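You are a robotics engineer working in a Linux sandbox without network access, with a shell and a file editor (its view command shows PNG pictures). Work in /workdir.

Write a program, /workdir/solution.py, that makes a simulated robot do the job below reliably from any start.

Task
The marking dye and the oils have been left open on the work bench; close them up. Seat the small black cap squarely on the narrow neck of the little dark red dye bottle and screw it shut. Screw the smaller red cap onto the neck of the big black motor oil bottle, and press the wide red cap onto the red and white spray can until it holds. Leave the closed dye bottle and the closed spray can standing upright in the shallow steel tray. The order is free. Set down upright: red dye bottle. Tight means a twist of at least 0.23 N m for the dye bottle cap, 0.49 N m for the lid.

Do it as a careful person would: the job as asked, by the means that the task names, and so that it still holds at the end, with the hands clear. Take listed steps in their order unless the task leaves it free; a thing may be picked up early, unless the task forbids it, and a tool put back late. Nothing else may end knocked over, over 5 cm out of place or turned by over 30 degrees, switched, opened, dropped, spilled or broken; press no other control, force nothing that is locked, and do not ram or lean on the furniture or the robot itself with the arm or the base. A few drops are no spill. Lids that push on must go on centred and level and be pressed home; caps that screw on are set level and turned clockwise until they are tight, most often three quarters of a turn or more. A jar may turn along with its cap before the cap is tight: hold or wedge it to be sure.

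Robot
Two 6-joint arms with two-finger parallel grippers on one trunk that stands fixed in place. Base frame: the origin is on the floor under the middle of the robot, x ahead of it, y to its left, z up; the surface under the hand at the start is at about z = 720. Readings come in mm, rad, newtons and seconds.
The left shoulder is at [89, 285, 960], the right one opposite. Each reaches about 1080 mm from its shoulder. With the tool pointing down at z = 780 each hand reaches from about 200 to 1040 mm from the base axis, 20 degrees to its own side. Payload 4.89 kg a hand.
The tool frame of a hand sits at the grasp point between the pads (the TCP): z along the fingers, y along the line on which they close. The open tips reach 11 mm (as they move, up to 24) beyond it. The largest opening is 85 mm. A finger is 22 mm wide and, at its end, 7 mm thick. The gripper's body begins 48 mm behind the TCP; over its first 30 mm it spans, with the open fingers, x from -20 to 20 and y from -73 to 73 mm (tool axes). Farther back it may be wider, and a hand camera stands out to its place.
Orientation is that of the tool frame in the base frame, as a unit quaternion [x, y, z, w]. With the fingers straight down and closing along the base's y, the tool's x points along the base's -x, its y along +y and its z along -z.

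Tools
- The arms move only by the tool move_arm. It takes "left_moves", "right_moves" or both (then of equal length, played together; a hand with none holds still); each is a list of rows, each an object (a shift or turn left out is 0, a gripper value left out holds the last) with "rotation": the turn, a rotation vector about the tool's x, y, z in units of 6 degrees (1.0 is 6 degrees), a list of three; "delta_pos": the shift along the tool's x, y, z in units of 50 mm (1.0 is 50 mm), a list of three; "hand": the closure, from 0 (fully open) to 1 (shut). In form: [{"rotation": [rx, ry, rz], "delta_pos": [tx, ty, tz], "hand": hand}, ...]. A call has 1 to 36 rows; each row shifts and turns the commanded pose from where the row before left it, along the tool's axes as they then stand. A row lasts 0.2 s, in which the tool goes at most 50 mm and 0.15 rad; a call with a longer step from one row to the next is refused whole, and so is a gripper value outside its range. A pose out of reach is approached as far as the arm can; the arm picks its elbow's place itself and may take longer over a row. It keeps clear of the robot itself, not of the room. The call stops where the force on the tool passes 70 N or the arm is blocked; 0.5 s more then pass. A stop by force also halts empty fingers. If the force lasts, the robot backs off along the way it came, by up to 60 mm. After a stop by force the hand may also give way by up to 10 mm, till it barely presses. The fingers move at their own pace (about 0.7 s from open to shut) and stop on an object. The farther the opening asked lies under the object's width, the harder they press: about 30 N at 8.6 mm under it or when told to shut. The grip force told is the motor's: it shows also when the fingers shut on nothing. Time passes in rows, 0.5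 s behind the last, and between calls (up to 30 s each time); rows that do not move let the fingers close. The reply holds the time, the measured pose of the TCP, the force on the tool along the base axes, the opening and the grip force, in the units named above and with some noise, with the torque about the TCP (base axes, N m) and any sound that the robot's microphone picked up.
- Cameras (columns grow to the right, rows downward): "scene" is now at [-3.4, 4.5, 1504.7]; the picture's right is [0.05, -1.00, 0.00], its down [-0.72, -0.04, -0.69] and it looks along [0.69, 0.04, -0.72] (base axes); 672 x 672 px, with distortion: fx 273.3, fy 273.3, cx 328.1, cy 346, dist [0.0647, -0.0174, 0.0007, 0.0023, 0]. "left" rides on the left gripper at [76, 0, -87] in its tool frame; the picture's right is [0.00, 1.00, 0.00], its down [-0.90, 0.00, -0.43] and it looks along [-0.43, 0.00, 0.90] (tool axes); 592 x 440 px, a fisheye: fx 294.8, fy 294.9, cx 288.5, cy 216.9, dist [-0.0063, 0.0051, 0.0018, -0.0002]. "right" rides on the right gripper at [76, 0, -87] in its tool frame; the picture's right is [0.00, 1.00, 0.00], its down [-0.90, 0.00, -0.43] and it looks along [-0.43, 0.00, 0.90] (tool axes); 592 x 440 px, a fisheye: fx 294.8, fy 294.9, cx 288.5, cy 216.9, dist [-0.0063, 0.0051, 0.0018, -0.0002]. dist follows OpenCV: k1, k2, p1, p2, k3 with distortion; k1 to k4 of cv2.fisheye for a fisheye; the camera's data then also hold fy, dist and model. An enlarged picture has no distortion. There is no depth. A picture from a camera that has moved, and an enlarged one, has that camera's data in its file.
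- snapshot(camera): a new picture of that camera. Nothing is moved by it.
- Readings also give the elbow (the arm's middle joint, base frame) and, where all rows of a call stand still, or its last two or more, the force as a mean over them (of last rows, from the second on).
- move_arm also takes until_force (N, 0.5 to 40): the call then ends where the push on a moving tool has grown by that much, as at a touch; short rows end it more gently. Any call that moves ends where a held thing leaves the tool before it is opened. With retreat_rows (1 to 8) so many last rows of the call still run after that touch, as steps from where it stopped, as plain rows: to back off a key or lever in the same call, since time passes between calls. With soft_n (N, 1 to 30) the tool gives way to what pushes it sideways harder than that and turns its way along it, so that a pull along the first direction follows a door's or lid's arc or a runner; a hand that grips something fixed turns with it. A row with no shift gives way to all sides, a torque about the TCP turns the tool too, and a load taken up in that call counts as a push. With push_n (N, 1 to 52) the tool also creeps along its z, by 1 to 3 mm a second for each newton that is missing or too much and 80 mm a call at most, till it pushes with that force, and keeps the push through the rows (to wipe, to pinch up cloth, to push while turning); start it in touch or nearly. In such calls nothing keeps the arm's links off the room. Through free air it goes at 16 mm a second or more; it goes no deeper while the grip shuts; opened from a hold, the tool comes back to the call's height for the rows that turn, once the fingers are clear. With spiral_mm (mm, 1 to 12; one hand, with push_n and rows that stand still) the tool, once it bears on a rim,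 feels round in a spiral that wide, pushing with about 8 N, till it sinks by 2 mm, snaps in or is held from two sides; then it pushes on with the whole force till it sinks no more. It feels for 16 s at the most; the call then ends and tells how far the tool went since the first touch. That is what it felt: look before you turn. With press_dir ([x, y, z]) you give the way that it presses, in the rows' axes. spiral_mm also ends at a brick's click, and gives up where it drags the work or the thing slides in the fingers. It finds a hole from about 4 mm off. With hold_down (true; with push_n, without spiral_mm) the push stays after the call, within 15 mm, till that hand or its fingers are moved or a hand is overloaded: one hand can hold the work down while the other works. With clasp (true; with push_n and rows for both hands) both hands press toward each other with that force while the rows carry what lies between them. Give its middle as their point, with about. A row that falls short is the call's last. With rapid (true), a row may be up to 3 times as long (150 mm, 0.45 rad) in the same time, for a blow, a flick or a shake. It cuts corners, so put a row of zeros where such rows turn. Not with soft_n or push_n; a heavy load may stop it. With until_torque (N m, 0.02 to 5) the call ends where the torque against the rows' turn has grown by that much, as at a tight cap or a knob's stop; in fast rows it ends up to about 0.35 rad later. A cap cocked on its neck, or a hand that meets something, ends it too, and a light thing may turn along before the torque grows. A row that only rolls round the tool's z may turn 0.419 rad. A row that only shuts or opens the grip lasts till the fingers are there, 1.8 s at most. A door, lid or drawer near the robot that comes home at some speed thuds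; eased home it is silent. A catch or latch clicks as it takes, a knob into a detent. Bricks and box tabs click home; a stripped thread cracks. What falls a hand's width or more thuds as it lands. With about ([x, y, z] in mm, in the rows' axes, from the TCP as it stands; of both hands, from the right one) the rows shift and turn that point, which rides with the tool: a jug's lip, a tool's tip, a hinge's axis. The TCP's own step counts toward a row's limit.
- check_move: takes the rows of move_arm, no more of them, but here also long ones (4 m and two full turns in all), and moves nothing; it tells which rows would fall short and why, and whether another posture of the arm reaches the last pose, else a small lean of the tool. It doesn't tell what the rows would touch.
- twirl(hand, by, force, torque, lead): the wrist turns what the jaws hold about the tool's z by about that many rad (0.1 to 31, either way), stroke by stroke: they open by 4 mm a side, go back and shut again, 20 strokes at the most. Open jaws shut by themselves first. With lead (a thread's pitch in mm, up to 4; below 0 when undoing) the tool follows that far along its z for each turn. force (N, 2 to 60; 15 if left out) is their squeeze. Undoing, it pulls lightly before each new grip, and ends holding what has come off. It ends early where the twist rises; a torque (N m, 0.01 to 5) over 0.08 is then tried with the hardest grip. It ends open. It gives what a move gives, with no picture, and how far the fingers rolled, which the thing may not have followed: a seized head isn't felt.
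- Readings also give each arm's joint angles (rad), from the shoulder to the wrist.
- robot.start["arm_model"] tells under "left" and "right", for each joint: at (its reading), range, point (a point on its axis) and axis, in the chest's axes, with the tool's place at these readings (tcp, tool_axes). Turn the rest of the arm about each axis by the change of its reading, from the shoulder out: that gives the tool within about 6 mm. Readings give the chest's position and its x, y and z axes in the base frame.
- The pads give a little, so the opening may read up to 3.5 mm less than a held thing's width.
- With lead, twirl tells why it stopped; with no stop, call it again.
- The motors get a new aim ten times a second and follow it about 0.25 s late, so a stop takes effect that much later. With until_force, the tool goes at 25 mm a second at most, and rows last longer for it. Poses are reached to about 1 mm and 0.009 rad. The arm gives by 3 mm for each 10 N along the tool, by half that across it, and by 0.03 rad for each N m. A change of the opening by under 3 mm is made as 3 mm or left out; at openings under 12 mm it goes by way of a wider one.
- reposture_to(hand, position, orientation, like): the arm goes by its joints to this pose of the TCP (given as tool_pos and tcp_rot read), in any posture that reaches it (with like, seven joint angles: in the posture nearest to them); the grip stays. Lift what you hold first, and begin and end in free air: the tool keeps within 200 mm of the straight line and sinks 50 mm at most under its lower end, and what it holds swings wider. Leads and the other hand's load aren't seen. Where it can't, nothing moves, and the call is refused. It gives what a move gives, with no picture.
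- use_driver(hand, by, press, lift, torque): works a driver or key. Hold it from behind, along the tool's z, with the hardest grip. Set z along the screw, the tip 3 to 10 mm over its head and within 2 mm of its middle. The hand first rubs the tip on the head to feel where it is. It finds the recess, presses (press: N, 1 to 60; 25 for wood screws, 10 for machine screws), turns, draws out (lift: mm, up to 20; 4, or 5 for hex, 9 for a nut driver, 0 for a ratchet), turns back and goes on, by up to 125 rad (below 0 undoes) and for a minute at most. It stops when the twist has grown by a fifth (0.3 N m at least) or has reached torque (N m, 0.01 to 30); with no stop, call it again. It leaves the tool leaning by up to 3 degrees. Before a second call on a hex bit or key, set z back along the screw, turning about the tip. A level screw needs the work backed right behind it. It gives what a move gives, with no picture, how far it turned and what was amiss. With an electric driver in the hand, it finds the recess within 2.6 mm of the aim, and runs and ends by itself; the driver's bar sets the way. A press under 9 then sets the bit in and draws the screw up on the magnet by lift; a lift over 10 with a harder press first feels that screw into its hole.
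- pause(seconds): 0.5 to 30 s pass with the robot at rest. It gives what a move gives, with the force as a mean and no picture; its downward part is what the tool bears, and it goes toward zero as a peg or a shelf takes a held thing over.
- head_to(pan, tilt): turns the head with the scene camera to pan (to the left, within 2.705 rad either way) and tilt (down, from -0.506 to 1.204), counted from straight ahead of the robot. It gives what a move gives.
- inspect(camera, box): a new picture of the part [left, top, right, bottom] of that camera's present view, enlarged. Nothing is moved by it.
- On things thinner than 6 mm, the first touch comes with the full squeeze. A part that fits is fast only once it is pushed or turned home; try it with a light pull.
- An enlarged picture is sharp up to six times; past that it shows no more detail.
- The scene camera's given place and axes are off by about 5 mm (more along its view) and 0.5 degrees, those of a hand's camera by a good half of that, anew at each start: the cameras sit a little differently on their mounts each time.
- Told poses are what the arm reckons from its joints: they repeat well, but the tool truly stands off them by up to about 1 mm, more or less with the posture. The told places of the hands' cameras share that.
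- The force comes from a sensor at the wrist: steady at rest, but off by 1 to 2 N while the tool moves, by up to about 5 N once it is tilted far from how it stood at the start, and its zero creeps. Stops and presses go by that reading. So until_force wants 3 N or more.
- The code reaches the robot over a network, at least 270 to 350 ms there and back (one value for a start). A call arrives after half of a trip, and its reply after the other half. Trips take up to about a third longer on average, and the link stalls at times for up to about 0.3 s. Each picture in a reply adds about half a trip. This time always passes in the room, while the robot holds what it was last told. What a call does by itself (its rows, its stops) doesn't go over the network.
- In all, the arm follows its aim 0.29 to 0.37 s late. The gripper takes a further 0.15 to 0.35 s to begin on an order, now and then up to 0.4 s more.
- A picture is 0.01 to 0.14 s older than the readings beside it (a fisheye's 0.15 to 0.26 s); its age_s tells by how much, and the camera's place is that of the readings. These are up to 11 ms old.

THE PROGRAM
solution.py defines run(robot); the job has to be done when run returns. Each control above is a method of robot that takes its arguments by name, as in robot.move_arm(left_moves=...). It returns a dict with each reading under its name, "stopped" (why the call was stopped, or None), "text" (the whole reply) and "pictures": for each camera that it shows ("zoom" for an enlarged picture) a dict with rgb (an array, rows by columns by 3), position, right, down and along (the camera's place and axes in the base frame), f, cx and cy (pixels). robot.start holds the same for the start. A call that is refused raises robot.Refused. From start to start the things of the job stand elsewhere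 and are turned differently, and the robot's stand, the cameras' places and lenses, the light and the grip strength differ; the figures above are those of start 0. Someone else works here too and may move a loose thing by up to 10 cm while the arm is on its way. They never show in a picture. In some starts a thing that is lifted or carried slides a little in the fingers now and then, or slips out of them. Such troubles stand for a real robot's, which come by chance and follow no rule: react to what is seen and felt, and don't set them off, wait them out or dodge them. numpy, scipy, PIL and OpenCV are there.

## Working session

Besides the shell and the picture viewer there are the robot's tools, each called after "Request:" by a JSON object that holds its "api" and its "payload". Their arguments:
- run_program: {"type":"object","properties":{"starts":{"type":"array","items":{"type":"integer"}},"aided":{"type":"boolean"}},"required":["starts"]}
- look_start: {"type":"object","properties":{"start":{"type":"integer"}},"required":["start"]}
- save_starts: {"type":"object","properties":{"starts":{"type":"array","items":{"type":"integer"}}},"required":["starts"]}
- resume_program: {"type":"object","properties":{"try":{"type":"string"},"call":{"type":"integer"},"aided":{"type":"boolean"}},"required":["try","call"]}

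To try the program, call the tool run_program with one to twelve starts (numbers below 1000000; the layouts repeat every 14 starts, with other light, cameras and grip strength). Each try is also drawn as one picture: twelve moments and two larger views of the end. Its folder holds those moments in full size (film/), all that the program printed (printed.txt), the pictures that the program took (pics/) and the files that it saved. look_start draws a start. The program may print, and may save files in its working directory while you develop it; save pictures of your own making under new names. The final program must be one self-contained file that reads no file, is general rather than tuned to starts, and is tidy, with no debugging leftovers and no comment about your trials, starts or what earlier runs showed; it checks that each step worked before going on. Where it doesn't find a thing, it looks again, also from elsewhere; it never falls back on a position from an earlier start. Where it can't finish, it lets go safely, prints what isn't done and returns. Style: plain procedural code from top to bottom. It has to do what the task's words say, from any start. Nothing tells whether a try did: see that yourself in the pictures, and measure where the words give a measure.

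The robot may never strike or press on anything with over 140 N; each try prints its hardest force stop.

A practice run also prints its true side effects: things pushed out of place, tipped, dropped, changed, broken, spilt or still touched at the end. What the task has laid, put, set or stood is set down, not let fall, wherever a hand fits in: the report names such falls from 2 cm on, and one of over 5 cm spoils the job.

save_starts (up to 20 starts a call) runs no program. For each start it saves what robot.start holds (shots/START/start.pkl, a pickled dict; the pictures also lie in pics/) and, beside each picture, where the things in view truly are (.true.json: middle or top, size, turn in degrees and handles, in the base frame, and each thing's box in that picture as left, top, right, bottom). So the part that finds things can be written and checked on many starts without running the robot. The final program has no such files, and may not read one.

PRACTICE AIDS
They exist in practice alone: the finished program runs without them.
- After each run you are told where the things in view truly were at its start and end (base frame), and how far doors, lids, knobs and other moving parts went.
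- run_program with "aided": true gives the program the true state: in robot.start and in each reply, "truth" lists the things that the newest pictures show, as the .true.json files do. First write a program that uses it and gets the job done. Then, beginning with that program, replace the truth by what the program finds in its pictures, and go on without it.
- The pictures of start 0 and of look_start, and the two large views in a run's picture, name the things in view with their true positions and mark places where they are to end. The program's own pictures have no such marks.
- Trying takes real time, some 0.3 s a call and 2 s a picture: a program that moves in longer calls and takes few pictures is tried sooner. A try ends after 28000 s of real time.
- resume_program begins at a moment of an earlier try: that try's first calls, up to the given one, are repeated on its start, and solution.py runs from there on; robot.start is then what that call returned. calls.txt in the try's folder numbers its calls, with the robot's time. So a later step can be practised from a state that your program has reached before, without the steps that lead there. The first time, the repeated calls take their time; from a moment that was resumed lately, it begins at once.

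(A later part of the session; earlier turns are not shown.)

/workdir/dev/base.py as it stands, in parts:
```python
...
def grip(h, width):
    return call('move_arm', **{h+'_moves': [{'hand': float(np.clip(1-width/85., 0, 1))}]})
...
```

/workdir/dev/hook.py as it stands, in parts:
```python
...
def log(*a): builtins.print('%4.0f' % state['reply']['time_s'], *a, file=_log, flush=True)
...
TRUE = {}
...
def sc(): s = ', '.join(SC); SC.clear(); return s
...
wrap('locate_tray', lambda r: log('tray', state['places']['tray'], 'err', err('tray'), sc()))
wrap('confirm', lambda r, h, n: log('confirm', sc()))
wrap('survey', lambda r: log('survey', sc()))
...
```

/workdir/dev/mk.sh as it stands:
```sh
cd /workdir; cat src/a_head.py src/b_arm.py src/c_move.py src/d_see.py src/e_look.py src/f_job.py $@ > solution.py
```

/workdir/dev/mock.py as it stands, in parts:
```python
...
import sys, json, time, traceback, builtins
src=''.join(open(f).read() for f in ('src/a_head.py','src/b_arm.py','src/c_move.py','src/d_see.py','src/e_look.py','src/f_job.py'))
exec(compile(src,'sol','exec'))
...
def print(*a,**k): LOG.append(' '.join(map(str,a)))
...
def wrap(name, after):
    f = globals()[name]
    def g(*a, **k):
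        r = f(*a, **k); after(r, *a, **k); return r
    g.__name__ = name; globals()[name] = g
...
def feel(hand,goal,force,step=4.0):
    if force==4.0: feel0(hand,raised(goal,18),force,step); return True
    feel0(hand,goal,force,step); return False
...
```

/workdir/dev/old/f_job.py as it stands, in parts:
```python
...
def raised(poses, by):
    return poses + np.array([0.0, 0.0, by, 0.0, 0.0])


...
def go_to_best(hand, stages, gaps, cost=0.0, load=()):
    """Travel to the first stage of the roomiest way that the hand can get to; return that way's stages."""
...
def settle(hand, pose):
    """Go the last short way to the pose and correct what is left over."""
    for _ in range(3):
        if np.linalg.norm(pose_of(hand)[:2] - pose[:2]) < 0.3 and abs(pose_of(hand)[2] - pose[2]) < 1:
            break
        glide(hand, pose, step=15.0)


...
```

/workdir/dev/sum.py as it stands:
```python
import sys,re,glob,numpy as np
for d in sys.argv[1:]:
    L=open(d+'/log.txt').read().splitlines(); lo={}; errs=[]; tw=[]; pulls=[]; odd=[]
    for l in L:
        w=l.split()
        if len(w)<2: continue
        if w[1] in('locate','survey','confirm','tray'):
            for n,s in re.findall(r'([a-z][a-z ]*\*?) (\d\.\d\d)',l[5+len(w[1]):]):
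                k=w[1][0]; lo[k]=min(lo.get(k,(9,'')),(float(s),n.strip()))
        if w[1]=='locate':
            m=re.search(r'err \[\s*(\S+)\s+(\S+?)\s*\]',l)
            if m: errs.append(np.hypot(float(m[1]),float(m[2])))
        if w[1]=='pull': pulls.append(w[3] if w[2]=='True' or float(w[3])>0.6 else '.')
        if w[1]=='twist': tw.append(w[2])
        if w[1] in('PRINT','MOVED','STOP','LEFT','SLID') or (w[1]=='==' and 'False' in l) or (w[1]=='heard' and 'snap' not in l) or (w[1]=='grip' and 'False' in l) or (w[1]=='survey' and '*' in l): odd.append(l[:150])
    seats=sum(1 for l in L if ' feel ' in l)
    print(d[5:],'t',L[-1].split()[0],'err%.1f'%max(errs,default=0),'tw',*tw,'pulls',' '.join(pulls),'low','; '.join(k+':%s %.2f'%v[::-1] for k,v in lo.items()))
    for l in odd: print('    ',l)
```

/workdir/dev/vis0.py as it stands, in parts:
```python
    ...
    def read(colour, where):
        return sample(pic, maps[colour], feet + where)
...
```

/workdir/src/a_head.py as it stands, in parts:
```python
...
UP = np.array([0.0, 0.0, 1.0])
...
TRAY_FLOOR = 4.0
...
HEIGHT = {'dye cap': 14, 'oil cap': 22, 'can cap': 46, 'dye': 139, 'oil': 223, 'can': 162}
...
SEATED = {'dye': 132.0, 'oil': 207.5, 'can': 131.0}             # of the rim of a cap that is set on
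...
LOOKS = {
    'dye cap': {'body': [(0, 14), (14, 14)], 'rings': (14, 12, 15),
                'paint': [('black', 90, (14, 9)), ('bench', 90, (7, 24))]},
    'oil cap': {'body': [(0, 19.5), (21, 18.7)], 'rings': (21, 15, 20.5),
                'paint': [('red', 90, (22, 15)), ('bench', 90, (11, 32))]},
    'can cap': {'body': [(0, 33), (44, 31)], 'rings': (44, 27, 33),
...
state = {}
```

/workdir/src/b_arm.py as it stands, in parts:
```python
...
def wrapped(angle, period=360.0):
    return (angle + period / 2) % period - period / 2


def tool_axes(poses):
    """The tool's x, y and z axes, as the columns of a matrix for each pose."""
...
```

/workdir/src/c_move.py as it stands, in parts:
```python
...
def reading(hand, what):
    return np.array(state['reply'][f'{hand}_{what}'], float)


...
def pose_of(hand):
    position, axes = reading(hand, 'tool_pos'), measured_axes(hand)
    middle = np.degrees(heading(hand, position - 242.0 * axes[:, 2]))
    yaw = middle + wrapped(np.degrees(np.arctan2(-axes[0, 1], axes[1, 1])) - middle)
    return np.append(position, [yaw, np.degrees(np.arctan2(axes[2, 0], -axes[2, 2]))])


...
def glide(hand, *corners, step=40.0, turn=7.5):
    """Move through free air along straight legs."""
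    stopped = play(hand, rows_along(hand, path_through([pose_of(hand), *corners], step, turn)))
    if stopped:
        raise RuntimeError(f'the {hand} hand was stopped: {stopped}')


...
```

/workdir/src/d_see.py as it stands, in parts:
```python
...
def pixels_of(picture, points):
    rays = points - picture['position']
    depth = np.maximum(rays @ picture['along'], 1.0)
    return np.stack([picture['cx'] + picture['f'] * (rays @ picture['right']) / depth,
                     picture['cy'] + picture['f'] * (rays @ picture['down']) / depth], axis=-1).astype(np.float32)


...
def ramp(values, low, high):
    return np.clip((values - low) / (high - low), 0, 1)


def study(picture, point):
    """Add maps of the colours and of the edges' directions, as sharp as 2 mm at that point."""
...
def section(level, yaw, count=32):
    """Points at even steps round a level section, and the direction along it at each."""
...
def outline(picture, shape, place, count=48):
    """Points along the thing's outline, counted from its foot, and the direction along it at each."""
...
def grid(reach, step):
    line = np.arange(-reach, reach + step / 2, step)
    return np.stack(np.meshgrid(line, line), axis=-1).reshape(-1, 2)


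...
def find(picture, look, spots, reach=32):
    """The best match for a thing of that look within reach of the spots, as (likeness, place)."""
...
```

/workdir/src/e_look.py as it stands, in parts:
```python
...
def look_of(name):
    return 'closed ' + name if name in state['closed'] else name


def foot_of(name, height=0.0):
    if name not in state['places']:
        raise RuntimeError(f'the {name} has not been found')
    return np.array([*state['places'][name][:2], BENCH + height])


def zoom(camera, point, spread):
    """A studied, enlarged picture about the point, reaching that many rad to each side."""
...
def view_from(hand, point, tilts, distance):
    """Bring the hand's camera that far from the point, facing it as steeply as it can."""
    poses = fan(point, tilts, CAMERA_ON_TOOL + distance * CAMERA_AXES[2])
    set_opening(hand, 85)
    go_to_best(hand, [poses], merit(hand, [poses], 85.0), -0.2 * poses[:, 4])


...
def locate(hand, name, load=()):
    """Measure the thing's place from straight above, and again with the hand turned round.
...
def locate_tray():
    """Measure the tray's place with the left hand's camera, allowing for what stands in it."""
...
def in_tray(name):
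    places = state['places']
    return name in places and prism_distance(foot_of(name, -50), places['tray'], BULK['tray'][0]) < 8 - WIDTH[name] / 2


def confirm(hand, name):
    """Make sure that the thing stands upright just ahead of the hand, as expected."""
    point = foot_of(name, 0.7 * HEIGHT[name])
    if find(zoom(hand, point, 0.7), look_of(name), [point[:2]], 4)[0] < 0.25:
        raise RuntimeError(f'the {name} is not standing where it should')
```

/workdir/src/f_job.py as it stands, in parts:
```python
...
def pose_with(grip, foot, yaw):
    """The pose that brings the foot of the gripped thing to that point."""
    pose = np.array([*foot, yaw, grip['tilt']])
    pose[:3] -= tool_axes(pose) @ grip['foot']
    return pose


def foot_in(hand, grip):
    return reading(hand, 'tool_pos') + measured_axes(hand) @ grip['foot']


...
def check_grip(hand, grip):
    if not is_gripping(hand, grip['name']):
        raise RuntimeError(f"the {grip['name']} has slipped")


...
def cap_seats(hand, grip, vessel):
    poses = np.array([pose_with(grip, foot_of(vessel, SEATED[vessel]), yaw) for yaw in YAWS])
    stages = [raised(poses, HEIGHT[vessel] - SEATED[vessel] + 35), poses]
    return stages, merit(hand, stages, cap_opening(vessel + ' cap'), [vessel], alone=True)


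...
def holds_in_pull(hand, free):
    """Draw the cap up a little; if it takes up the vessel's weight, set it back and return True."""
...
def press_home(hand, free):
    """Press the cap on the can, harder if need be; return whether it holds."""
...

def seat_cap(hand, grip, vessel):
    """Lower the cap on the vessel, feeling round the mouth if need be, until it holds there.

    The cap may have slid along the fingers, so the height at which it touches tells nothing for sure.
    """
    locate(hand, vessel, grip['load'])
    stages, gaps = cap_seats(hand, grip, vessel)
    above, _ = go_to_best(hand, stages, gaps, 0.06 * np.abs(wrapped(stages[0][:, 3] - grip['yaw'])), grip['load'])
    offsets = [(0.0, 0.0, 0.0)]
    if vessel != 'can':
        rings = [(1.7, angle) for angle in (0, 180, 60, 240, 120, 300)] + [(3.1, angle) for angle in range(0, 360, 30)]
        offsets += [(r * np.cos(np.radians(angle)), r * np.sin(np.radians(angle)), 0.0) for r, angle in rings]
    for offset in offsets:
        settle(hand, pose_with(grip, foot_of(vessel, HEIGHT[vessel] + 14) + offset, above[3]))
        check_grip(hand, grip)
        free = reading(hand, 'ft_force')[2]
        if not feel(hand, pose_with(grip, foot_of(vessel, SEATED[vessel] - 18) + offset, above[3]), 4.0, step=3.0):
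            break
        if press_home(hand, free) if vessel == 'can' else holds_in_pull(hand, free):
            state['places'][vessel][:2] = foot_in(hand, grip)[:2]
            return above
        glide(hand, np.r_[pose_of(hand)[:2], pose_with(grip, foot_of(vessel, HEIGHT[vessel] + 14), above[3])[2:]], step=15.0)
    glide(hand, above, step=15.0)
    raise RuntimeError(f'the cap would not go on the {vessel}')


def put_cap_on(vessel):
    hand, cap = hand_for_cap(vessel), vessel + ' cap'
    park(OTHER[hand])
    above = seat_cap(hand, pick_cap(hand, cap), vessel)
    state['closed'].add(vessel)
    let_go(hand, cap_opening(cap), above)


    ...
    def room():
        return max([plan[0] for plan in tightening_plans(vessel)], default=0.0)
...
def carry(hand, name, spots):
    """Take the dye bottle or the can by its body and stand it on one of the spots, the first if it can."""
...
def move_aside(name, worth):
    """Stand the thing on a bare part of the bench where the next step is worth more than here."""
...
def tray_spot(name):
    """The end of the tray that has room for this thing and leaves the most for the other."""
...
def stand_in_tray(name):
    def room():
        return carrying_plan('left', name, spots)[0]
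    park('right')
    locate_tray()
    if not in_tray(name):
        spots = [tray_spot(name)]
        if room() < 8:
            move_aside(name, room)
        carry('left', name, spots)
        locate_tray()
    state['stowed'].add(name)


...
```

```bash
cd /workdir; python dev/sum.py runs/025_*
```

```text
025_start31 t 2297 err1.3 tw 0.36 pulls 4.0 . . . . . . . . . . . . . . . . . . . . . . . . . . . . . . 0.7 . . . . . . . . . . . 0.7 . . . . . 0.7 0.8 0.9 . . . . . . . . . . 0.9 . . . . . 0.8 . . . . . . . . . 0.7 . . . . . . . . . . . 0.7 . 0.8 . . . 2.8 low l:oil cap* 0.51; c:oil cap 0.46; s:tray 0.49; t:tray* 0.56
      499 SLID oil cap [-0.1 -0.  -5.6] tilt 2 r [ 367.2 -116.   973.9  179.8  -14. ] F[ 0.4 -0.6  0.1] w38.6 g33
      504 PRINT put_cap_on: the cap would not go on the oil
      504 == put_cap_on oil False 
      519 SLID oil cap [-0.8  0.4 -4.2] tilt 5 r [199.    1.3 744.6 180.2 -14. ] F[-0.2  0.   0.9] w38.6 g32
      601 SLID oil cap [-0.1  0.2 -2.6] tilt 1 r [ 363.6 -115.7  957.5  180.1   -6.4] F[ 1.4 -1.6 -0.1] w38.6 g35
      703 SLID oil cap [ 0.5  0.3 -3.8] tilt 3 r [ 365.7 -113.6  965.8  179.5   -6.7] F[ 1.1 -1.3  0.8] w38.6 g35
      845 PRINT put_cap_on: the cap would not go on the oil
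      845 == put_cap_on oil False 
      937 SLID oil cap [ 0.   0.5 -3.1] tilt 0 r [ 371.8 -116.5  951.3  180.2   -7.1] F[1.3 0.  1.2] w38.6 g34
     1110 SLID oil cap [-0.4 -0.4 -5.9] tilt 4 r [ 369.5 -115.9  966.4  179.9   -7.2] F[0.4 0.4 1.4] w38.6 g34
     1186 PRINT put_cap_on: the cap would not go on the oil
     1186 == put_cap_on oil False 
     1271 SLID oil cap [ 0.2 -0.2 -4.2] tilt 0 r [ 372.3 -119.2 1003.   180.     0. ] F[0.8 0.7 0.7] w38.6 g34
     1326 SLID oil cap [-0.3  0.1 -4.4] tilt 0 r [ 370.6 -120.1  983.6  180.    -0.3] F[0.1 0.6 1.2] w38.6 g33
     1527 PRINT put_cap_on: the cap would not go on the oil
     1527 == put_cap_on oil False 
     1534 SLID oil cap [-0.   0.6 -3.9] tilt 0 r [209.6  -0.5 866.7 180.   -0.1] F[-0.1  0.6  0.8] w38.6 g32
     1859 PRINT put_cap_on: the cap would not go on the dye
     1859 == put_cap_on dye False 
     2036 SLID can [ 7.9 -0.4 -0.5] tilt 4 l [ 794.1  252.2 1131.3    5.   -59.9] F[ 0.1 -1.1 -4. ] w65.1 g32
     2051 PRINT stand_in_tray: the can is not standing where it should
     2051 == stand_in_tray can False closed can 0.25
     2092 survey oil 0.64, closed can 0.78, closed dye 0.71, oil cap 0.68, tray 0.49, tray* 0.49, tray 0.53
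     2297 PRINT Not done: set the cap on the oil bottle
     2297 PRINT Not done: screw the oil bottle shut
025_start32 t 1951 err0.7 tw 0.37 pulls 3.2 1.1 . . . . . . . 1.5 . . . . . . . . . . 0.8 . . . . . . . . 1.1 0.8 0.8 0.8 . . . . . . . . . . . . . . . . . . . . . . . . . . . 0.7 . 0.8 . 1.1 . . . . . 0.8 . . . 0.8 0.9 . 2.3 low l:can* 0.53; c:closed dye 0.44; s:closed dye 0.67; t:tray* 0.66
      179 SLID can cap [-2.2  0.2  6.5] tilt 6 r [ 351.9 -316.1  985.7 -140.1   -0.1] F[-0.7 -0.3  1. ] w61.9 g7
      187 SLID can cap [ 0.6 -0.3  5.5] tilt 1 r [ 410.3 -267.8  961.    60.    -7. ] F[-0.2 -0.8 -0.2] w61.9 g8
      202 SLID can cap [ 1.   0.2 -3. ] tilt 1 r [ 410.  -267.9  903.1   60.    -7.4] F[-3.1 -4.2 22.8] w64.9 g30
      272 SLID oil cap [ 0.1 -0.4 -5.5] tilt 0 l [ 375.7 -144.5 1002.7 -170.2    0.3] F[1.2 0.2 1.1] w38.8 g29
      525 SLID oil cap [-0.4  0.  -4.6] tilt 1 l [ 376.2 -145.4 1004.1 -170.2   -0.4] F[ 0.7 -1.2 -0.1] w38.8 g29
      525 PRINT put_cap_on: the cap would not go on the oil
      525 == put_cap_on oil False 
      533 SLID oil cap [-0.3  0.5 -3. ] tilt 1 l [ 264.4    0.1  866.1 -169.9    0.2] F[ 0.8 -0.5  0.6] w38.8 g28
      863 PRINT put_cap_on: the cap would not go on the oil
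      863 == put_cap_on oil False 
     1069 SLID oil cap [-0.1 -0.  -3.4] tilt 0 l [ 379.6 -141.   983.4 -169.8   -0.3] F[ 0.3 -0.4 -0.7] w38.8 g30
     1163 SLID oil cap [-0.3 -0.1 -4.2] tilt 1 l [ 377.9 -146.   982.2 -169.9   -0.4] F[ 0.7 -0.9 -0.3] w38.8 g29
     1205 PRINT put_cap_on: the cap would not go on the oil
     1205 == put_cap_on oil False 
     1281 SLID oil cap [-0.   0.5 -8.9] tilt 1 l [ 452.2 -130.5 1046.3   10.1    0. ] F[ 0.3 -1.6  0.5] w38.8 g28
     1549 SLID oil cap [-0.8 -0.5 -5.2] tilt 1 l [ 373.7 -141.8 1003.1 -170.     0.1] F[ 0.6 -0.1 -0.5] w38.8 g28
     1549 PRINT put_cap_on: the cap would not go on the oil
     1549 == put_cap_on oil False 
     1723 SLID can [8.8 0.3 5.7] tilt 0 l [ 917.2  232.3 1033.3   29.7  -59.8] F[ 0.6  2.4 -2.1] w65.3 g29
     1923 SLID dye [ 4.9 -0.1  3.4] tilt 2 l [801.8 233.3 923.3  29.9 -45.2] F[ 0.7  1.9 -2.7] w54.1 g27
     1932 SLID dye [3.8 0.8 3.1] tilt 3 l [802.6 233.9 815.2  29.8 -45.1] F[ 0.2  1.2 -2.2] w54.1 g27
     1951 PRINT Not done: set the cap on the oil bottle
     1951 PRINT Not done: screw the oil bottle shut
025_start37 t 1924 err1.7 tw 0.34 pulls 3.3 . . . . 1.5 . . . . . . . . 1.2 . . . . . . . . 0.7 . . . . . . . 0.7 0.8 . . . . 1.2 . . . . . . . . 0.7 . . . . . . . . . . . . . . . . . . . . . . . 0.7 . . . . . . 3.1 low l:can 0.55; c:closed can 0.35; s:closed dye 0.70; t:tray* 0.56
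      537 PRINT put_cap_on: the cap would not go on the oil
      537 == put_cap_on oil False 
      871 PRINT put_cap_on: the cap would not go on the oil
      871 == put_cap_on oil False 
     1200 PRINT put_cap_on: the cap would not go on the oil
     1200 == put_cap_on oil False 
     1534 PRINT put_cap_on: the cap would not go on the oil
     1534 == put_cap_on oil False 
     1924 PRINT Not done: set the cap on the oil bottle
     1924 PRINT Not done: screw the oil bottle shut
025_start40 t 1969 err1.0 tw 0.40 pulls 4.1 0.8 . . . . . . . . . . . . 0.8 . 0.8 . . 0.7 . . . . . . . . . . . . . . . . . . . . . . . . . . . . . . . . . . . . . . 0.9 . . . . . . . . . . . . 0.9 . . . . . 2.8 low l:can* 0.60; c:closed dye 0.54; s:closed can 0.69; t:tray* 0.57
      204 SLID can cap [-2.4 -0.7 -4.9] tilt 0 r [ 415.6 -100.7  887.9 -140.6    0.8] F[-0.3 -2.7 19.4] w65.2 g26
      540 PRINT put_cap_on: the cap would not go on the oil
      540 == put_cap_on oil False 
      850 SLID oil cap [ 0.2 -0.3 -4. ] tilt 0 l [425.2  52.4 982.1 -59.9  -0.1] F[-0.2 -1.1 -1. ] w38.8 g26
      880 PRINT put_cap_on: the cap would not go on the oil
      880 == put_cap_on oil False 
      894 SLID oil cap [ 0.2  0.4 -5.4] tilt 1 l [298.9  95.9 742.7 -59.9   0.3] F[ 0.4 -1.7  0.5] w38.4 g27
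      962 SLID oil cap [ 0.8  0.4 -5.1] tilt 1 l [ 386.9  120.9 1046.4  120.     0.4] F[ 1.3 -1.9 -1.2] w38.8 g27
     1225 PRINT put_cap_on: the cap would not go on the oil
     1225 == put_cap_on oil False 
     1484 SLID oil cap [ 0.6 -0.5 -4. ] tilt 0 l [418.5  57.  964.8 -60.   -0.5] F[ 1.  -1.4 -0.5] w38.8 g26
     1569 PRINT put_cap_on: the cap would not go on the oil
     1569 == put_cap_on oil False 
     1575 SLID oil cap [-0.8 -0.1 -3.1] tilt 0 l [300.3  93.7 865.7 -60.   -0.3] F[ 0.7 -1.2 -1.7] w38.8 g26
     1969 PRINT Not done: set the cap on the oil bottle
     1969 PRINT Not done: screw the oil bottle shut
025_start41 t 1834 err0.9 tw pulls 3.0 1.0 . . . . . . . . . . . . . . . . . . . . . . . . . . . . . . . . . . . . . . . . . . . . . . . . . . . 0.7 . . . . . . . . . . . . . . . . . . . . . . . low l:can* 0.57; c:closed can 0.27; s:oil 0.70; t:tray* 0.66
      542 PRINT put_cap_on: the cap would not go on the oil
      542 == put_cap_on oil False 
      555 SLID oil cap [-0.9 -0.1 -8.5] tilt 1 l [300.5  48.4 742.7 -30.3  -0. ] F[ 0.3 -0.5  0.4] w38.9 g40
      886 PRINT put_cap_on: the cap would not go on the oil
      886 == put_cap_on oil False 
      900 SLID oil cap [ -0.2   0.1 -10.4] tilt 0 l [301.6  50.1 742.8 -29.9  -0.3] F[ 0.8 -0.8  1.4] w38.9 g41
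     1223 PRINT put_cap_on: the cap would not go on the oil
     1223 == put_cap_on oil False 
     1310 SLID oil cap [ 0.6 -0.2 -5. ] tilt 9 l [ 343.1  136.7 1046.2  139.5    0.1] F[ 0.3 -0.3 -0.2] w38.9 g41
     1456 SLID oil cap [ 0.6  0.7 -4.2] tilt 4 l [400.4  89.8 984.  -30.1  -6.4] F[-0.2 -0.3 -0.3] w38.9 g40
     1584 PRINT put_cap_on: the cap would not go on the oil
     1584 == put_cap_on oil False 
     1632 PRINT put_cap_on: the left hand has no room
     1632 == put_cap_on dye False 
     1664 PRINT put_cap_on: the left hand has no room
     1664 == put_cap_on dye False 
     1695 PRINT put_cap_on: the left hand has no room
     1695 == put_cap_on dye False 
     1728 PRINT put_cap_on: the left hand has no room
     1728 == put_cap_on dye False 
     1834 PRINT Not done: set the cap on the oil bottle
     1834 PRINT Not done: set the cap on the dye bottle
     1834 PRINT Not done: screw the dye bottle shut
     1834 PRINT Not done: stand the dye bottle in the tray
     1834 PRINT Not done: screw the oil bottle shut
025_start42 t 1965 err0.9 tw 0.36 pulls 3.3 . . 0.9 . . . . . . . . . . . . . . 0.7 . 0.9 0.8 . . . . . . . . . . . . . . . . . . . . . . . . . . . . . . 1.0 . . . . . 1.0 . . . . . . . . . . . . . . . . . . 2.3 low l:can* 0.65; c:closed dye 0.51; s:closed dye 0.60; t:tray* 0.58
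      340 SLID oil cap [ 0.6  0.4 -3.4] tilt 1 r [ 593.9  -18.5  983.7 -120.1   -0.2] F[ 0.2  0.1 -0.1] w38.6 g42
      510 PRINT put_cap_on: the cap would not go on the oil
      510 == put_cap_on oil False 
      517 SLID oil cap [ 0.4 -0.6 -2.7] tilt 1 r [ 441.1   50.8  866.  -120.1    0.2] F[ 0.9 -0.1  0.2] w38.6 g41
      577 SLID oil cap [ 0.5  0.1 -5.3] tilt 1 r [ 555.3  -85.9 1046.9 -119.9    0.1] F[ 0.   0.1 -0.7] w38.6 g42
      827 SLID oil cap [-0.4 -0.3 -2.9] tilt 0 r [ 596.8  -22.8  983.  -119.9    0.5] F[ 0.9  0.  -0.5] w38.6 g41
      840 PRINT put_cap_on: the cap would not go on the oil
      840 == put_cap_on oil False 
      922 SLID oil cap [-0.1  0.2 -4.6] tilt 0 r [ 594.1  -21.5 1003.7 -119.9    0.3] F[1.3 0.2 0.5] w38.6 g43
     1163 PRINT put_cap_on: the cap would not go on the oil
     1163 == put_cap_on oil False 
     1238 SLID oil cap [ 0.1 -0.1 -3.8] tilt 0 r [ 640.8   36.9 1046.2   50.2    0.1] F[0.9 0.4 0. ] w38.6 g40
     1292 SLID oil cap [-0.2  0.9 -3.1] tilt 0 r [ 594.6  -19.2  961.1 -129.9    0.2] F[0.1 0.5 1.1] w38.6 g39
     1431 SLID oil cap [ 0. -1. -4.] tilt 0 r [ 590.3  -21.8  982.1 -129.9    0. ] F[ 0.6  0.7 -0.7] w38.2 g38
     1499 PRINT put_cap_on: the cap would not go on the oil
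     1499 == put_cap_on oil False 
     1506 SLID oil cap [-0.1  0.5 -4.4] tilt 0 r [ 443.    49.6  865.7 -129.8   -0.4] F[0.5 0.5 0.2] w38.2 g38
     1928 SLID dye [3.4 0.3 3.1] tilt 2 l [ 401.5 -256.6  919.    50.1  -44.7] F[ 1.1 -2.6 -1. ] w53.8 g41
     1938 SLID dye [ 3.3 -0.7  2.1] tilt 4 l [ 987.8  187.2 1018.8   34.8  -45.2] F[ 1.2 -0.5 -0.4] w53.8 g42
     1965 PRINT Not done: set the cap on the oil bottle
     1965 PRINT Not done: screw the oil bottle shut
```

```bash
cd /workdir
for s in 31 37 41 42; do echo "== $s"; awk '/put_cap_on can True/{on=1} /stand_in_tray/{on=0} on && (/feel True/||/feel False/||/==/)' runs/025_start$s/log.txt | sed 's/\[ */[/' | awk '/==/{print "|",$4,$5;next} {printf "%s ", ($3=="True"?"":"F") $7}' | cut -c1-260; done;  awk '$1>1560 && $1<1870' runs/025_start31/log.txt | grep -v "grip \|pull False" | cut -c1-120 | head -12
```

```text
== 31
| can True
F748.2 955.6 971.1 971. 971.3 971.3 971. 955.6 971.2 971. 971.1 971.1 971.2 969.9 969.7 970. 970. 969.7 969.7 969.9 | oil False
744.6 F746.8 952.6 967.9 967.9 967.9 967.9 967.8 967.6 968.2 965.8 966.5 967.1 966.6 966.4 965.3 963.4 963. 963.4 964.7 948.6 | oil False
744.1 F746.3 951.3 966.6 966.6 966.6 966.4 966.5 966.4 966.7 966.8 966.7 967. 967. 966.8 966.4 960.4 959.9 959.5 946. 961.7 | oil False
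744. F746.2 949.5 965.3 965.2 965.2 945.2 964.9 960.8 961. 965.9 965.9 965.8 965.8 964.9 960.9 960.7 960.7 960.8 961. 960.8 | oil False
742.9 F744.9 883.2 883.4 883.8 883.8 883.8 884. 883.8 884. 883.9 883.9 883.7 883.7 883.7 883.7 883.8 883.9 883.9 883.8 884. | dye False
744.6 F744.7 876.2 876.3 | dye True
F831.5 843.6 
== 37
| can True
F745.9 953.2 968.1 968.6 968.9 968.6 969.1 968.5 968.7 968.8 968.6 968.7 968.6 968.7 968.8 968.6 968.5 968.7 968.6 968.6 | oil False
746.1 F745.7 953. 968.5 953.1 968.5 968.8 968.7 968.6 968.6 968.8 968.6 968.8 968.7 968.6 968.7 968.9 968.7 968.6 968.5 968.5 | oil False
745.9 F745.1 952.8 967.7 967.9 968.3 968.1 967.9 968.2 968.1 967.9 968.1 968. 967.9 968.1 968.1 968.2 967.9 968. 968. 968. | oil False
745.4 F745.4 952.7 968.3 968.3 968.1 968.5 952.5 968.5 968.4 968.3 968.4 968.3 968.5 968.3 968.2 968.3 968.2 968.5 968.1 968.3 | oil False
745.6 F744.9 876.4 876.3 | dye True
F831.2 835.1 
== 41
| can True
F746.1 967.1 967.7 952.9 968. 968.1 968.2 968. 968.3 968. 968.2 967.9 968.3 968. 968. 968. 968.1 968. 967.9 968. | oil False
742.7 F746. 953.8 969.4 953.9 969.4 969.3 969.6 969.5 969.2 969.3 969.3 969.4 969.4 969.4 953.9 969.2 969.4 969.4 969.6 969.5 | oil False
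742.8 F746.1 953.2 968.8 968.7 968.7 969. 968.9 968.8 968.8 969.1 968.9 968.7 968.9 968.9 968.8 968.9 968.7 968.7 968.7 968.7 | oil False
745.6 F746.8 965.7 950.1 965. 965. 964.9 965. 964.8 964.9 965.1 966. 961.4 961.6 946.3 960.9 966.2 961.1 961. 961.1 961.3 | oil False
744.1 | dye False
| dye False
| dye False
| dye False
F831.7 835.9 
== 42
| can True
F746. 953.5 969.1 969.1 968.9 969.1 965.7 965.8 965.5 966. 965.6 966. 965.7 965.9 966.1 966. 965.7 965.6 965.8 965.9 | oil False
743. F746.1 949.1 964.6 964.3 964.3 949.1 964.3 964.7 965. 964.6 964.3 964.5 965.8 965.6 965. 964.6 964.6 964.5 965.5 965.5 | oil False
743.1 F746.1 949.3 964.7 964.8 964.8 964.9 964.9 964.8 965.5 964.8 964.8 964.8 964.8 965.3 964.7 964.6 964.7 964.8 965.4 965.7 | oil False
743.2 F745.8 948.5 964.1 964.1 961.1 961. 960.9 960.8 961.2 961. 961. 965.5 965.5 965.9 961.2 957.2 957.4 957.4 957.2 957.4 | oil False
743.3 F744.5 876.2 876.1 | dye True
F832. 837.6 
1577 locate l dye cap [224.7 100.2   0. ] err [-0.3  0.2] z836 dye cap 0.85, dye cap 0.79
1581 confirm dye cap 0.81
1586 feel False l [ 224.8  100.3  744.9 -140.1    0.4] F[ 0.8 -0.9 -0.3] w48.4 g0 short 0.2
1606 locate l dye [292.5 103.    0. ] err [-0.5  0. ] z962 dye 0.92, dye 0.92
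1621 feel True l [ 292.1  103.   883.2 -140.3    0.4] F[ 0.  -0.7 -0.8] w27.3 g35 short 24.2
1635 feel True l [ 294.1  103.4  883.4 -140.     0.2] F[ 0.4 -0.6 -0.5] w27.3 g35 short 24.4
1646 feel True l [ 291.3  103.3  883.8 -139.9    0.4] F[-0.3 -0.5  0.6] w27.3 g35 short 24.8
1660 feel True l [ 293.4  104.3  883.8 -140.5    0.1] F[0.2 0.2 0.7] w27.3 g35 short 24.8
1671 feel True l [ 291.8  102.1  883.8 -140.     0.5] F[ 0.4 -0.5  0.5] w27.3 g35 short 24.8
1684 feel True l [ 292.2  104.3  884.  -139.9    0.5] F[-0.1 -0.2  0.1] w27.3 g35 short 25.0
1698 feel True l [ 293.3  101.6  883.8 -139.9    0.5] F[ 0.2 -0.6  0.3] w27.3 g35 short 24.8
1711 feel True l [ 296.1  103.4  884.  -140.4    0.3] F[ 0.4 -0.4  0.9] w27.3 g35 short 25.0
```

```bash
cd /workdir; awk '$1>1600 && $1<1990' runs/025_start31/log.txt | grep "feel\|locate\|pull True" | sed 's/\[ */[/' | awk '{print $1,$2,$3,$4,$5,$6,$7,$8,$9,$10}' | cut -c1-70; for s in 31 32 37 40 41 42; do echo "== $s";  awk '/put_cap_on can True/{on=1} /put_cap_on oil/{n++} on && n<2 && (/feel True/||/locate . oil \[/)' runs/025_start$s/log.txt | sed 's/\[ */[/' | awk '/locate/{x=substr($5,2); y=$6; printf "\n"; next} $7>900 {printf "%s(%.1f,%.1f) ", ($7<958?"IN":""), substr($5,2)-x, $6-y}' | cut -c1-140; done
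```

```text
1606 locate l dye [292.5 103. 0. ] err [-0.5
1621 feel True l [292.1 103. 883.2 -140.3 0.4] F[
1635 feel True l [294.1 103.4 883.4 -140. 0.2] F[
1646 feel True l [291.3 103.3 883.8 -139.9 0.4] F[-0.3
1660 feel True l [293.4 104.3 883.8 -140.5 0.1] F[0.2
1671 feel True l [291.8 102.1 883.8 -140. 0.5] F[
1684 feel True l [292.2 104.3 884. -139.9 0.5] F[-0.1
1698 feel True l [293.3 101.6 883.8 -139.9 0.5] F[
1711 feel True l [296.1 103.4 884. -140.4 0.3] F[
1724 feel True l [295.1 104.6 883.9 -139.8 0.5] F[-0.3
1735 feel True l [294.2 105.6 883.9 -140.3 0.6] F[
1746 feel True l [292.4 106.4 883.7 -140.2 0.5] F[0.1
1758 feel True l [291.5 106.2 883.7 -140.1 0.4] F[0.3
1772 feel True l [290.3 104.6 883.7 -139.8 0.4] F[
1786 feel True l [288.9 102.9 883.7 -140.2 0.8] F[
1799 feel True l [290.4 101.9 883.8 -140.2 0.3] F[
1813 feel True l [291.1 100.4 883.9 -139.8 0.6] F[
1826 feel True l [292.1 99.7 883.9 -139.8 0.3] F[-0.1
1840 feel True l [294.4 100.4 883.8 -139.7 0.4] F[
1851 feel True l [295.4 101.4 884. -140.2 0.7] F[
1873 feel True l [226. 100.2 744.6 -140.1 0.5] F[
1910 locate l dye cap [225.6 99.8 0. ] err
1919 feel False l [225.6 100. 744.7 -140.3 0.2] F[
1938 locate l dye [292.8 103. 0. ] err [-0.2
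1954 feel True l [292.1 102.4 876.2 -140. 0. ]
1961 feel True l [292.2 102.6 876.3 -140. 0. ]
1961 pull True 2.8 l [292.2 102.6 876.3 -140. 0.
== 31

IN(4.1,-0.6) (5.1,0.3) (2.3,0.6) (4.4,1.4) (2.9,-1.4) (3.7,1.0) IN(4.5,-1.1) (6.7,-0.2) (5.7,1.9) (5.1,2.8) (3.9,3.4) (2.1,2.7) (1.1,1.9) (0
IN(1.1,-0.9) (3.2,-0.3) (1.3,0.6) (2.6,1.9) (1.1,-0.6) (1.0,1.4) (2.9,-1.7) (5.0,-0.5) (3.9,1.5) (4.1,2.5) (2.1,3.6) (0.5,2.8) (-0.6,1.5) (-
== 32

IN(-0.4,0.3) (2.0,-0.4) IN(-1.3,1.0) IN(0.3,1.7) (-1.6,-1.3) (-0.7,1.4) (0.8,-2.0) (3.0,0.2) (3.1,2.2) (2.1,3.3) (-0.4,2.7) (-1.9,2.6) (-3.0
IN(-0.2,0.5) (1.5,0.5) (-1.3,-0.2) (1.3,1.9) (-0.9,-1.0) (-0.7,1.1) (1.2,-1.0) (3.2,0.2) (2.0,1.9) (1.8,2.4) (0.5,3.2) (-1.6,2.0) (-1.6,1.3)
== 37

IN(0.6,-0.3) (1.7,-0.2) (-1.2,0.0) (1.7,1.6) (-0.6,-1.1) (-0.4,1.3) (1.4,-1.7) (3.4,0.5) (2.3,1.2) (2.3,2.2) (0.4,3.2) (-1.3,2.5) (-2.9,1.4)
IN(0.0,0.0) (2.6,0.1) IN(-1.3,0.1) (1.6,1.2) (0.5,-0.9) (0.3,1.1) (1.1,-1.8) (3.6,-0.2) (3.3,1.7) (2.3,2.3) (1.0,3.3) (-1.3,2.9) (-2.1,2.0) 
== 40

IN(-0.7,0.1) (1.4,0.1) (-2.0,0.2) (1.0,2.1) IN(-1.1,-0.9) (-1.0,1.9) (0.5,-1.2) (3.2,-0.2) (2.0,1.6) (1.0,3.0) (-0.4,3.2) (-1.5,2.9) (-2.5,1
IN(-0.6,0.6) (1.5,0.3) (-1.7,0.1) (0.4,1.1) (-1.2,-0.7) (-0.5,1.8) (0.8,-1.6) (2.9,0.3) (2.4,2.1) (1.2,3.0) (-0.7,2.9) (-1.3,3.1) (-2.1,1.6)
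== 41

(0.8,-0.3) (2.4,-0.4) IN(-0.9,-0.7) (1.0,1.3) (-0.5,-1.8) (-1.1,1.2) (1.0,-1.6) (3.2,-0.6) (3.2,2.0) (2.1,2.4) (0.4,2.9) (-1.0,2.7) (-2.2,0.
IN(-0.9,0.6) (2.1,-0.3) IN(-2.0,-0.1) (0.8,1.9) (-1.4,-1.6) (-1.1,1.4) (0.4,-1.3) (3.5,0.1) (2.5,1.9) (1.3,2.7) (-0.4,2.6) (-1.6,3.0) (-2.5,
== 42

IN(0.5,0.3) (2.1,1.4) (-1.8,0.6) (1.2,1.7) (-1.1,-0.4) (-0.9,1.8) (1.3,-0.5) (3.3,0.5) (3.1,1.5) (1.7,3.7) (0.7,4.0) (-1.4,3.4) (-1.6,1.8) (
IN(-0.4,-0.3) (1.0,-0.4) (-1.5,-0.1) (1.1,1.0) IN(-0.7,-1.8) (-1.1,1.1) (0.8,-1.8) (2.4,-0.4) (2.4,0.6) (1.7,2.1) (-0.6,2.2) (-2.6,2.2) (-2.
```

```bash
cd /workdir; grep -h -B2 -A1 "confirm closed can 0\.[23]\|closed can 0.25" runs/025_start{31,37,41}/log.txt runs/023_start{31,37}/log.txt | cut -c1-110; cat > dev/pic.py <<'EOF'
# pic.py run time... -> names of the zoom pictures taken nearest those times
import sys,glob
d=sys.argv[1]; T=[float(l.split()[1]) for l in open(d+'/calls.txt') if 'inspect' in l]; F=sorted(glob.glob(d+'/pics/*_zoom.png'),key=lambda f:int(f.split('/')[-1].split('_')[0]))
assert len(T)==len(F),(len(T),len(F))
for t in map(float,sys.argv[2:]): print(F[min(range(len(T)),key=lambda i:abs(T[i]-t))])
EOF
```

```text
2047 feel True l [816.9 149.8 843.6 -40.  -59.9] F[ 0.5 -1.1 -0.8] w65.1 g33 short 36.9
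2051 PRINT stand_in_tray: the can is not standing where it should
2051 == stand_in_tray can False closed can 0.25
2092 survey oil 0.64, closed can 0.78, closed dye 0.71, oil cap 0.68, tray 0.49, tray* 0.49, tray 0.53
--
1710 grip can True l [838.3 100.4 953.4 -50.1 -60.2] F[ 0.2 -1.1 -2.3] w65.2 g32
1718 feel True l [839.6  99.2 835.1 -50.2 -60.1] F[ 1.3 -2.4 -1.4] w65.2 g32 short 28.9
1722 confirm closed can 0.35
1730 tray [841. 155.  85.] err [-3. -5.] tray* 0.69
--
1799 grip can True l [899.8 126.6 955.5  29.9 -60.3] F[ 0.8 -0.4 -4.6] w65.5 g41
1807 feel True l [899.1 126.1 835.9  29.9 -60.3] F[ 0.5 -0.1 -3.9] w65.5 g41 short 29.6
1810 confirm closed can 0.27
1823 tray [898. 184.  94.] err [-2.  0.] tray* 0.66
--
 547 grip can True l [817.  148.8 954.2 -40.  -59.8] F[ 0.1 -0.5 -2.3] w65.5 g35
 554 feel True l [818.7 149.  835.6 -40.2 -59.8] F[ 0.5 -1.2 -1.5] w65.5 g34 short 12.5
 558 confirm closed can 0.38
 567 tray [799. 201. 112.] err [ 2. -1.] tray 0.62
--
 561 grip can True l [838.4 101.2 957.3 -49.9 -60.5] F[ 0.8 -2.3 -1.9] w65.2 g32
 569 feel True l [838.1 101.3 835.7 -49.9 -60.5] F[ 1.5 -1.9 -1.3] w65.2 g33 short 12.4
 573 confirm closed can 0.34
 581 tray [847. 155.  85.] err [ 3. -5.] tray 0.64
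```

```bash
cd /workdir; F="$(python dev/pic.py runs/025_start31 2051) $(python dev/pic.py runs/025_start41 1810) $(python dev/pic.py runs/025_start37 1722)"; echo $F; cat > dev/ov.py <<'EOF'
import json,sys
exec(''.join(open('/workdir/src/'+f).read() for f in ('a_head.py','b_arm.py','c_move.py','d_see.py','e_look.py')))
def load(f):
    f=f.replace('.png',''); j=json.load(open(f+'.json')); p={k:(np.array(v) if isinstance(v,list) else v) for k,v in j.items()}; p['rgb']=cv2.imread(f+'.png')[...,::-1]; return p
def draw(p,look,place):
    im=np.ascontiguousarray((255*(p['rgb']/255.)**0.7).astype(np.uint8)[...,::-1]); o=[*place[:2],0]
    for q in pixels_of(p,outline(p,LOOKS[look]['body'],place)[0]+o): cv2.circle(im,tuple(int(v) for v in q),3,(0,255,0),-1)
    for c,s,l in LOOKS[look]['paint']:
        for q in pixels_of(p,section(l,place[2],16)[0]+o): cv2.circle(im,tuple(int(v) for v in q),2,(255,255,0),-1)
    return cv2.resize(im,(420,420),interpolation=cv2.INTER_AREA)
EOF
cat > /tmp/t.py <<EOF
exec(open('dev/ov.py').read())
ims=[]
for f,xy in zip("$F".split(),[(815,152),(904,128),(844,94)]):
    p=study(load(f),np.array([*xy,830.])); p2=dict(p,position=p['position']-[0,0,4]); 
    s,pl=find(p,'closed can',[xy],4); print(s,pl,find(p2,'closed can',[xy],4)); ims.append(draw(p,'closed can',pl))
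cv2.imwrite('dev/a.png',np.hstack(ims))
EOF
python /tmp/t.py
```

```text
runs/025_start31/pics/1336_zoom.png runs/025_start41/pics/1174_zoom.png runs/025_start37/pics/1143_zoom.png
0.36229984258317016 [806. 159.   0.] (np.float64(0.5526130314866297), array([815., 153.,   0.]))
0.26944113247938956 [904. 129.   0.] (np.float64(0.6941038555185137), array([901., 127.,   0.]))
0.33670692523390655 [834.  99.   0.] (np.float64(0.616682318938261), array([838.,  93.,   0.]))
```

View /workdir/dev/a.png

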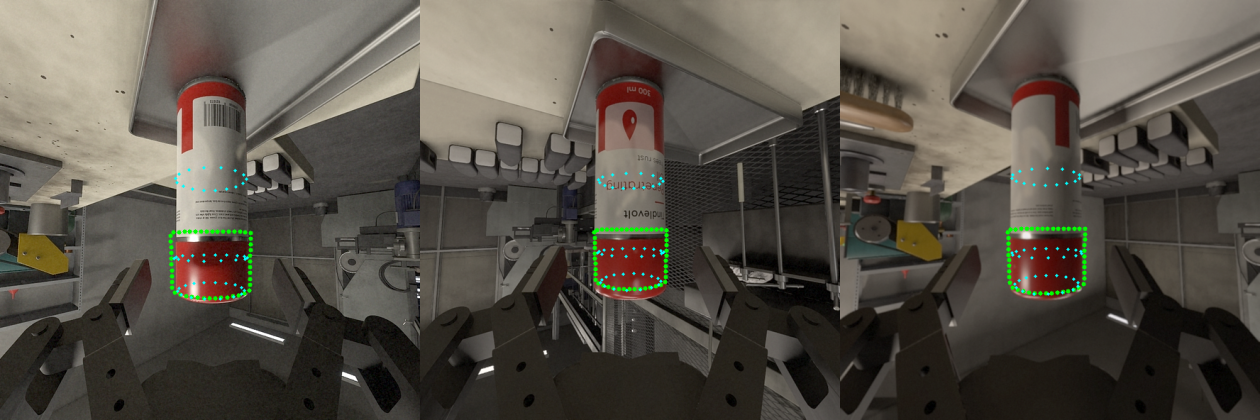

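```bash
cd /workdir; python - <<'EOF'
p='src/f_job.py'; s=open(p).read()
a=s.index('def seat_cap('); b=s.index('def put_cap_on(')
s=s[:a]+'''def lower_cap(hand, grip, vessel, yaw, offset, hover):
    """Lower the cap, offset from the vessel's middle, until it touches; return the force borne before that."""
    settle(hand, pose_with(grip, foot_of(vessel, hover) + [*offset, 0.0], yaw))
    check_grip(hand, grip)
    free = reading(hand, 'ft_force')[2]
    if not feel(hand, pose_with(grip, foot_of(vessel, SEATED[vessel] - 20) + [*offset, 0.0], yaw), 4.0, step=1.6):
        raise RuntimeError(f'the cap did not meet the {vessel}')
    return free


def find_neck(hand, grip, vessel, yaw):
    """Try the likeliest spots on the bottle's mouth until the cap sinks over the neck or holds on it.

    The cap may have slid along the fingers, so the first touch is off centre, to learn the mouth's height.
    """
    offsets = grid(3.6, 0.3)
    chance = np.exp(-(offsets ** 2).sum(axis=1) / 2.6)
    offset, hover, touches = 2.8 * tool_axes(pose_of(hand))[:2, 1], HEIGHT[vessel] + 14, []
    for _ in range(25):
        free = lower_cap(hand, grip, vessel, yaw, offset, hover)
        *tried, height = foot_in(hand, grip) - foot_of(vessel)
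        if (touches and height < min(*touches[-2:], HEIGHT[vessel] + 4) - 10) or holds_in_pull(hand, free):
            return True
        touches.append(height)
        chance *= 0.1 + ramp(np.linalg.norm(offsets - tried, axis=1), 0.5, 1.3)
        offset, hover = offsets[chance.argmax()], max(height, HEIGHT[vessel]) + 4
        glide(hand, raised(pose_of(hand), foot_of(vessel, hover)[2] - foot_in(hand, grip)[2]), step=15.0)
    return False


def seat_cap(hand, grip, vessel):
    """Bring the cap over the vessel and get it on; return the pose to withdraw to."""
    locate(hand, vessel, grip['load'])
    stages, gaps = cap_seats(hand, grip, vessel)
    above, _ = go_to_best(hand, stages, gaps, 0.06 * np.abs(wrapped(stages[0][:, 3] - grip['yaw'])), grip['load'])
    if vessel == 'can':
        seated = press_home(hand, lower_cap(hand, grip, vessel, above[3], (0.0, 0.0), HEIGHT[vessel] + 14))
    else:
        seated = find_neck(hand, grip, vessel, above[3])
    if not seated:
        glide(hand, above, step=15.0)
        raise RuntimeError(f'the cap would not go on the {vessel}')
    state['places'][vessel][:2] = foot_in(hand, grip)[:2]
    return above


'''+s[b:]
s=s.replace("""    if not in_tray(name):
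        spots = [tray_spot(name)]
        if room() < 8:
            move_aside(name, room)
        carry('left', name, spots)
        locate_tray()
    state""","""    if in_tray(name):
        view_from('left', foot_of(name, 0.7 * HEIGHT[name]), (15, 0, -15), 260.0)
        confirm('left', name)
    else:
        spots = [tray_spot(name)]
        if room() < 8:
            move_aside(name, room)
        carry('left', name, spots)
        locate_tray()
    if not in_tray(name):
        raise RuntimeError(f'the {name} is not in the tray')
    state""")
open(p,'w').write(s)
p='src/e_look.py'; s=open(p).read()
a=s.index('def confirm(')
s=s[:a]+'''def confirm(hand, name):
    """Make sure that the thing stands upright just ahead of the hand, on the bench or on the tray's floor."""
    point = foot_of(name, 0.7 * HEIGHT[name])
    picture = zoom(hand, point, 0.7)
    levels = [dict(picture, position=picture['position'] - floor * UP) for floor in (-3.0, 0.0, TRAY_FLOOR, 7.0)]
    if max(find(level, look_of(name), [point[:2]], 4)[0] for level in levels) < 0.3:
        raise RuntimeError(f'the {name} is not standing where it should')
'''
open(p,'w').write(s)
p='dev/hook.py'; s=open(p).read()
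s=s.replace("wrap('confirm', lambda r, h, n: log('confirm', sc()))","wrap('confirm', lambda r, h, n: log('confirm', max(sc().split(', ')[-4:])))\nwrap('lower_cap', lambda r, h, g, v, *a: log('touch', v, foot_in(h, g) - foot_of(v) - [0, 0, SEATED[v]], 'tilt', TRUE[v + ' cap']['tilt'] if v + ' cap' in TRUE else ''))")
open(p,'w').write(s)
p='dev/sum.py'; s=open(p).read()
s=s.replace("        if w[1]=='pull': pulls.append(w[3] if w[2]=='True' or float(w[3])>0.6 else '.')","        if w[1]=='touch': pulls.append(w[2][0]+'%.0f'%float(l.split(']')[0].split()[-1]))\n        if w[1]=='pull' and (w[2]=='True' or float(w[3])>0.9): pulls.append('(%s)'%w[3])")
open(p,'w').write(s)
EOF
sh dev/mk.sh dev/hook.py; python dev/mock.py 5; sed -n '/^def recover/,/^def note/p' src/f_job.py
```

```text
def recover():
    """Put down whatever a hand still holds, then open and withdraw both hands."""
    if state['held']:
        hand, grip, home = state['held']
        if is_gripping(hand, grip['name']):
            go_to_best(hand, *set_downs(hand, grip, [home]), load=grip['load'])
        if reading(hand, 'gripper_width') > 10 and reading(hand, 'grip_force') > 3:
            put_down(hand, grip)
        else:
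            state['places'][grip['name']] = np.array([*foot_in(hand, grip)[:2], 0.0])
            let_go(hand, 85, backed(pose_of(hand), 50.0))
    for hand in SIDE:
        set_opening(hand, 85)
    for hand in sorted(SIDE, key=lambda hand: -abs(pose_of(hand)[4])):
        park(hand)


def note_bare_spots():Traceback (most recent call last):
  File "/workdir/dev/mock.py", line 85, in <module>
    P,note=shaken(s); builtins.print(s,note,trial(P),flush=True)
                                            ~~~~~^^^
  File "/workdir/dev/mock.py", line 71, in trial
    run(m); res='FAIL' if any('Not done' in l for l in LOG) else 'ok'
    ~~~^^^
  File "sol", line 1106, in run
  File "sol", line 219, in attempt
  File "sol", line 851, in put_cap_on
  File "sol", line 773, in pick_cap
  File "sol", line 675, in confirm
KeyError: 'position'
```

Request:
{"api": "run_program", "payload": {"starts": [32], "aided": true}}

```text
start 32: the program ran to its end; ended at 1076 s after 639 calls; force stops 0; side effects: penetrating oil can was let fall 2 cm into its place; picture: runs/026_start32/film.png
truly, at the start (base frame, mm): marking dye bottle middle [380.0, 252.0, 789.0], turned 131.0 degrees; steel parts tray middle [863.0, 234.0, 731.0], turned 1.0 degrees; motor oil bottle middle [377.0, -145.0, 831.0], turned 96.0 degrees; penetrating oil can middle [410.0, -267.0, 801.0], turned 86.0 degrees; worn dressing stone middle [865.0, 525.0, 1059.0], turned -65.0 degrees; bench scale middle [574.0, 190.0, 729.0], turned -90.0 degrees; long tee wrench middle [853.0, 454.0, 790.0], turned -104.0 degrees; worn dressing stone middle [880.0, 600.0, 1055.0], turned -100.0 degrees; bench scale tare button middle [488.0, 135.0, 739.0], slid to -0.0 (shut 0.0, open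 2.0); middle tee wrench middle [930.0, 444.0, 805.0], turned -52.0 degrees; worn dressing stone middle [965.0, 555.0, 1057.0], turned -55.0 degrees; wire brush middle [599.0, 15.0, 740.0], turned 0.0 degrees; grease tin lid middle [865.0, 612.0, 926.0], turned -90.0 degrees; steel tee bracket middle [615.0, -330.0, 757.0], turned -86.0 degrees
truly, at the end (base frame, mm): marking dye bottle middle [921.0, 238.0, 793.0], turned 133.0 degrees; steel parts tray middle [863.0, 234.0, 731.0], turned 1.0 degrees; motor oil bottle middle [376.0, -146.0, 831.0], turned 95.0 degrees; penetrating oil can middle [399.0, -259.0, 801.0], turned 84.0 degrees; lid middle [376.0, -146.0, 936.0], turned 6.0 degrees; steel tee bracket middle [615.0, -330.0, 757.0], turned -86.0 degrees
truly, parts that move: bench scale tare button slides from 0 (shut) to 2 (open) mm: -0 at the start, -0 to -0 on the way, -0 at the end
stand_in_tray: the right hand was stopped: stopped in row 8 (right hand): the held thing left the tool; the commanded pose is now the measured one
stand_in_tray: the can is not where it was
stand_in_tray: the can is not where it was
stand_in_tray: the can is not where it was
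Not done: stand the spray can in the tray
```

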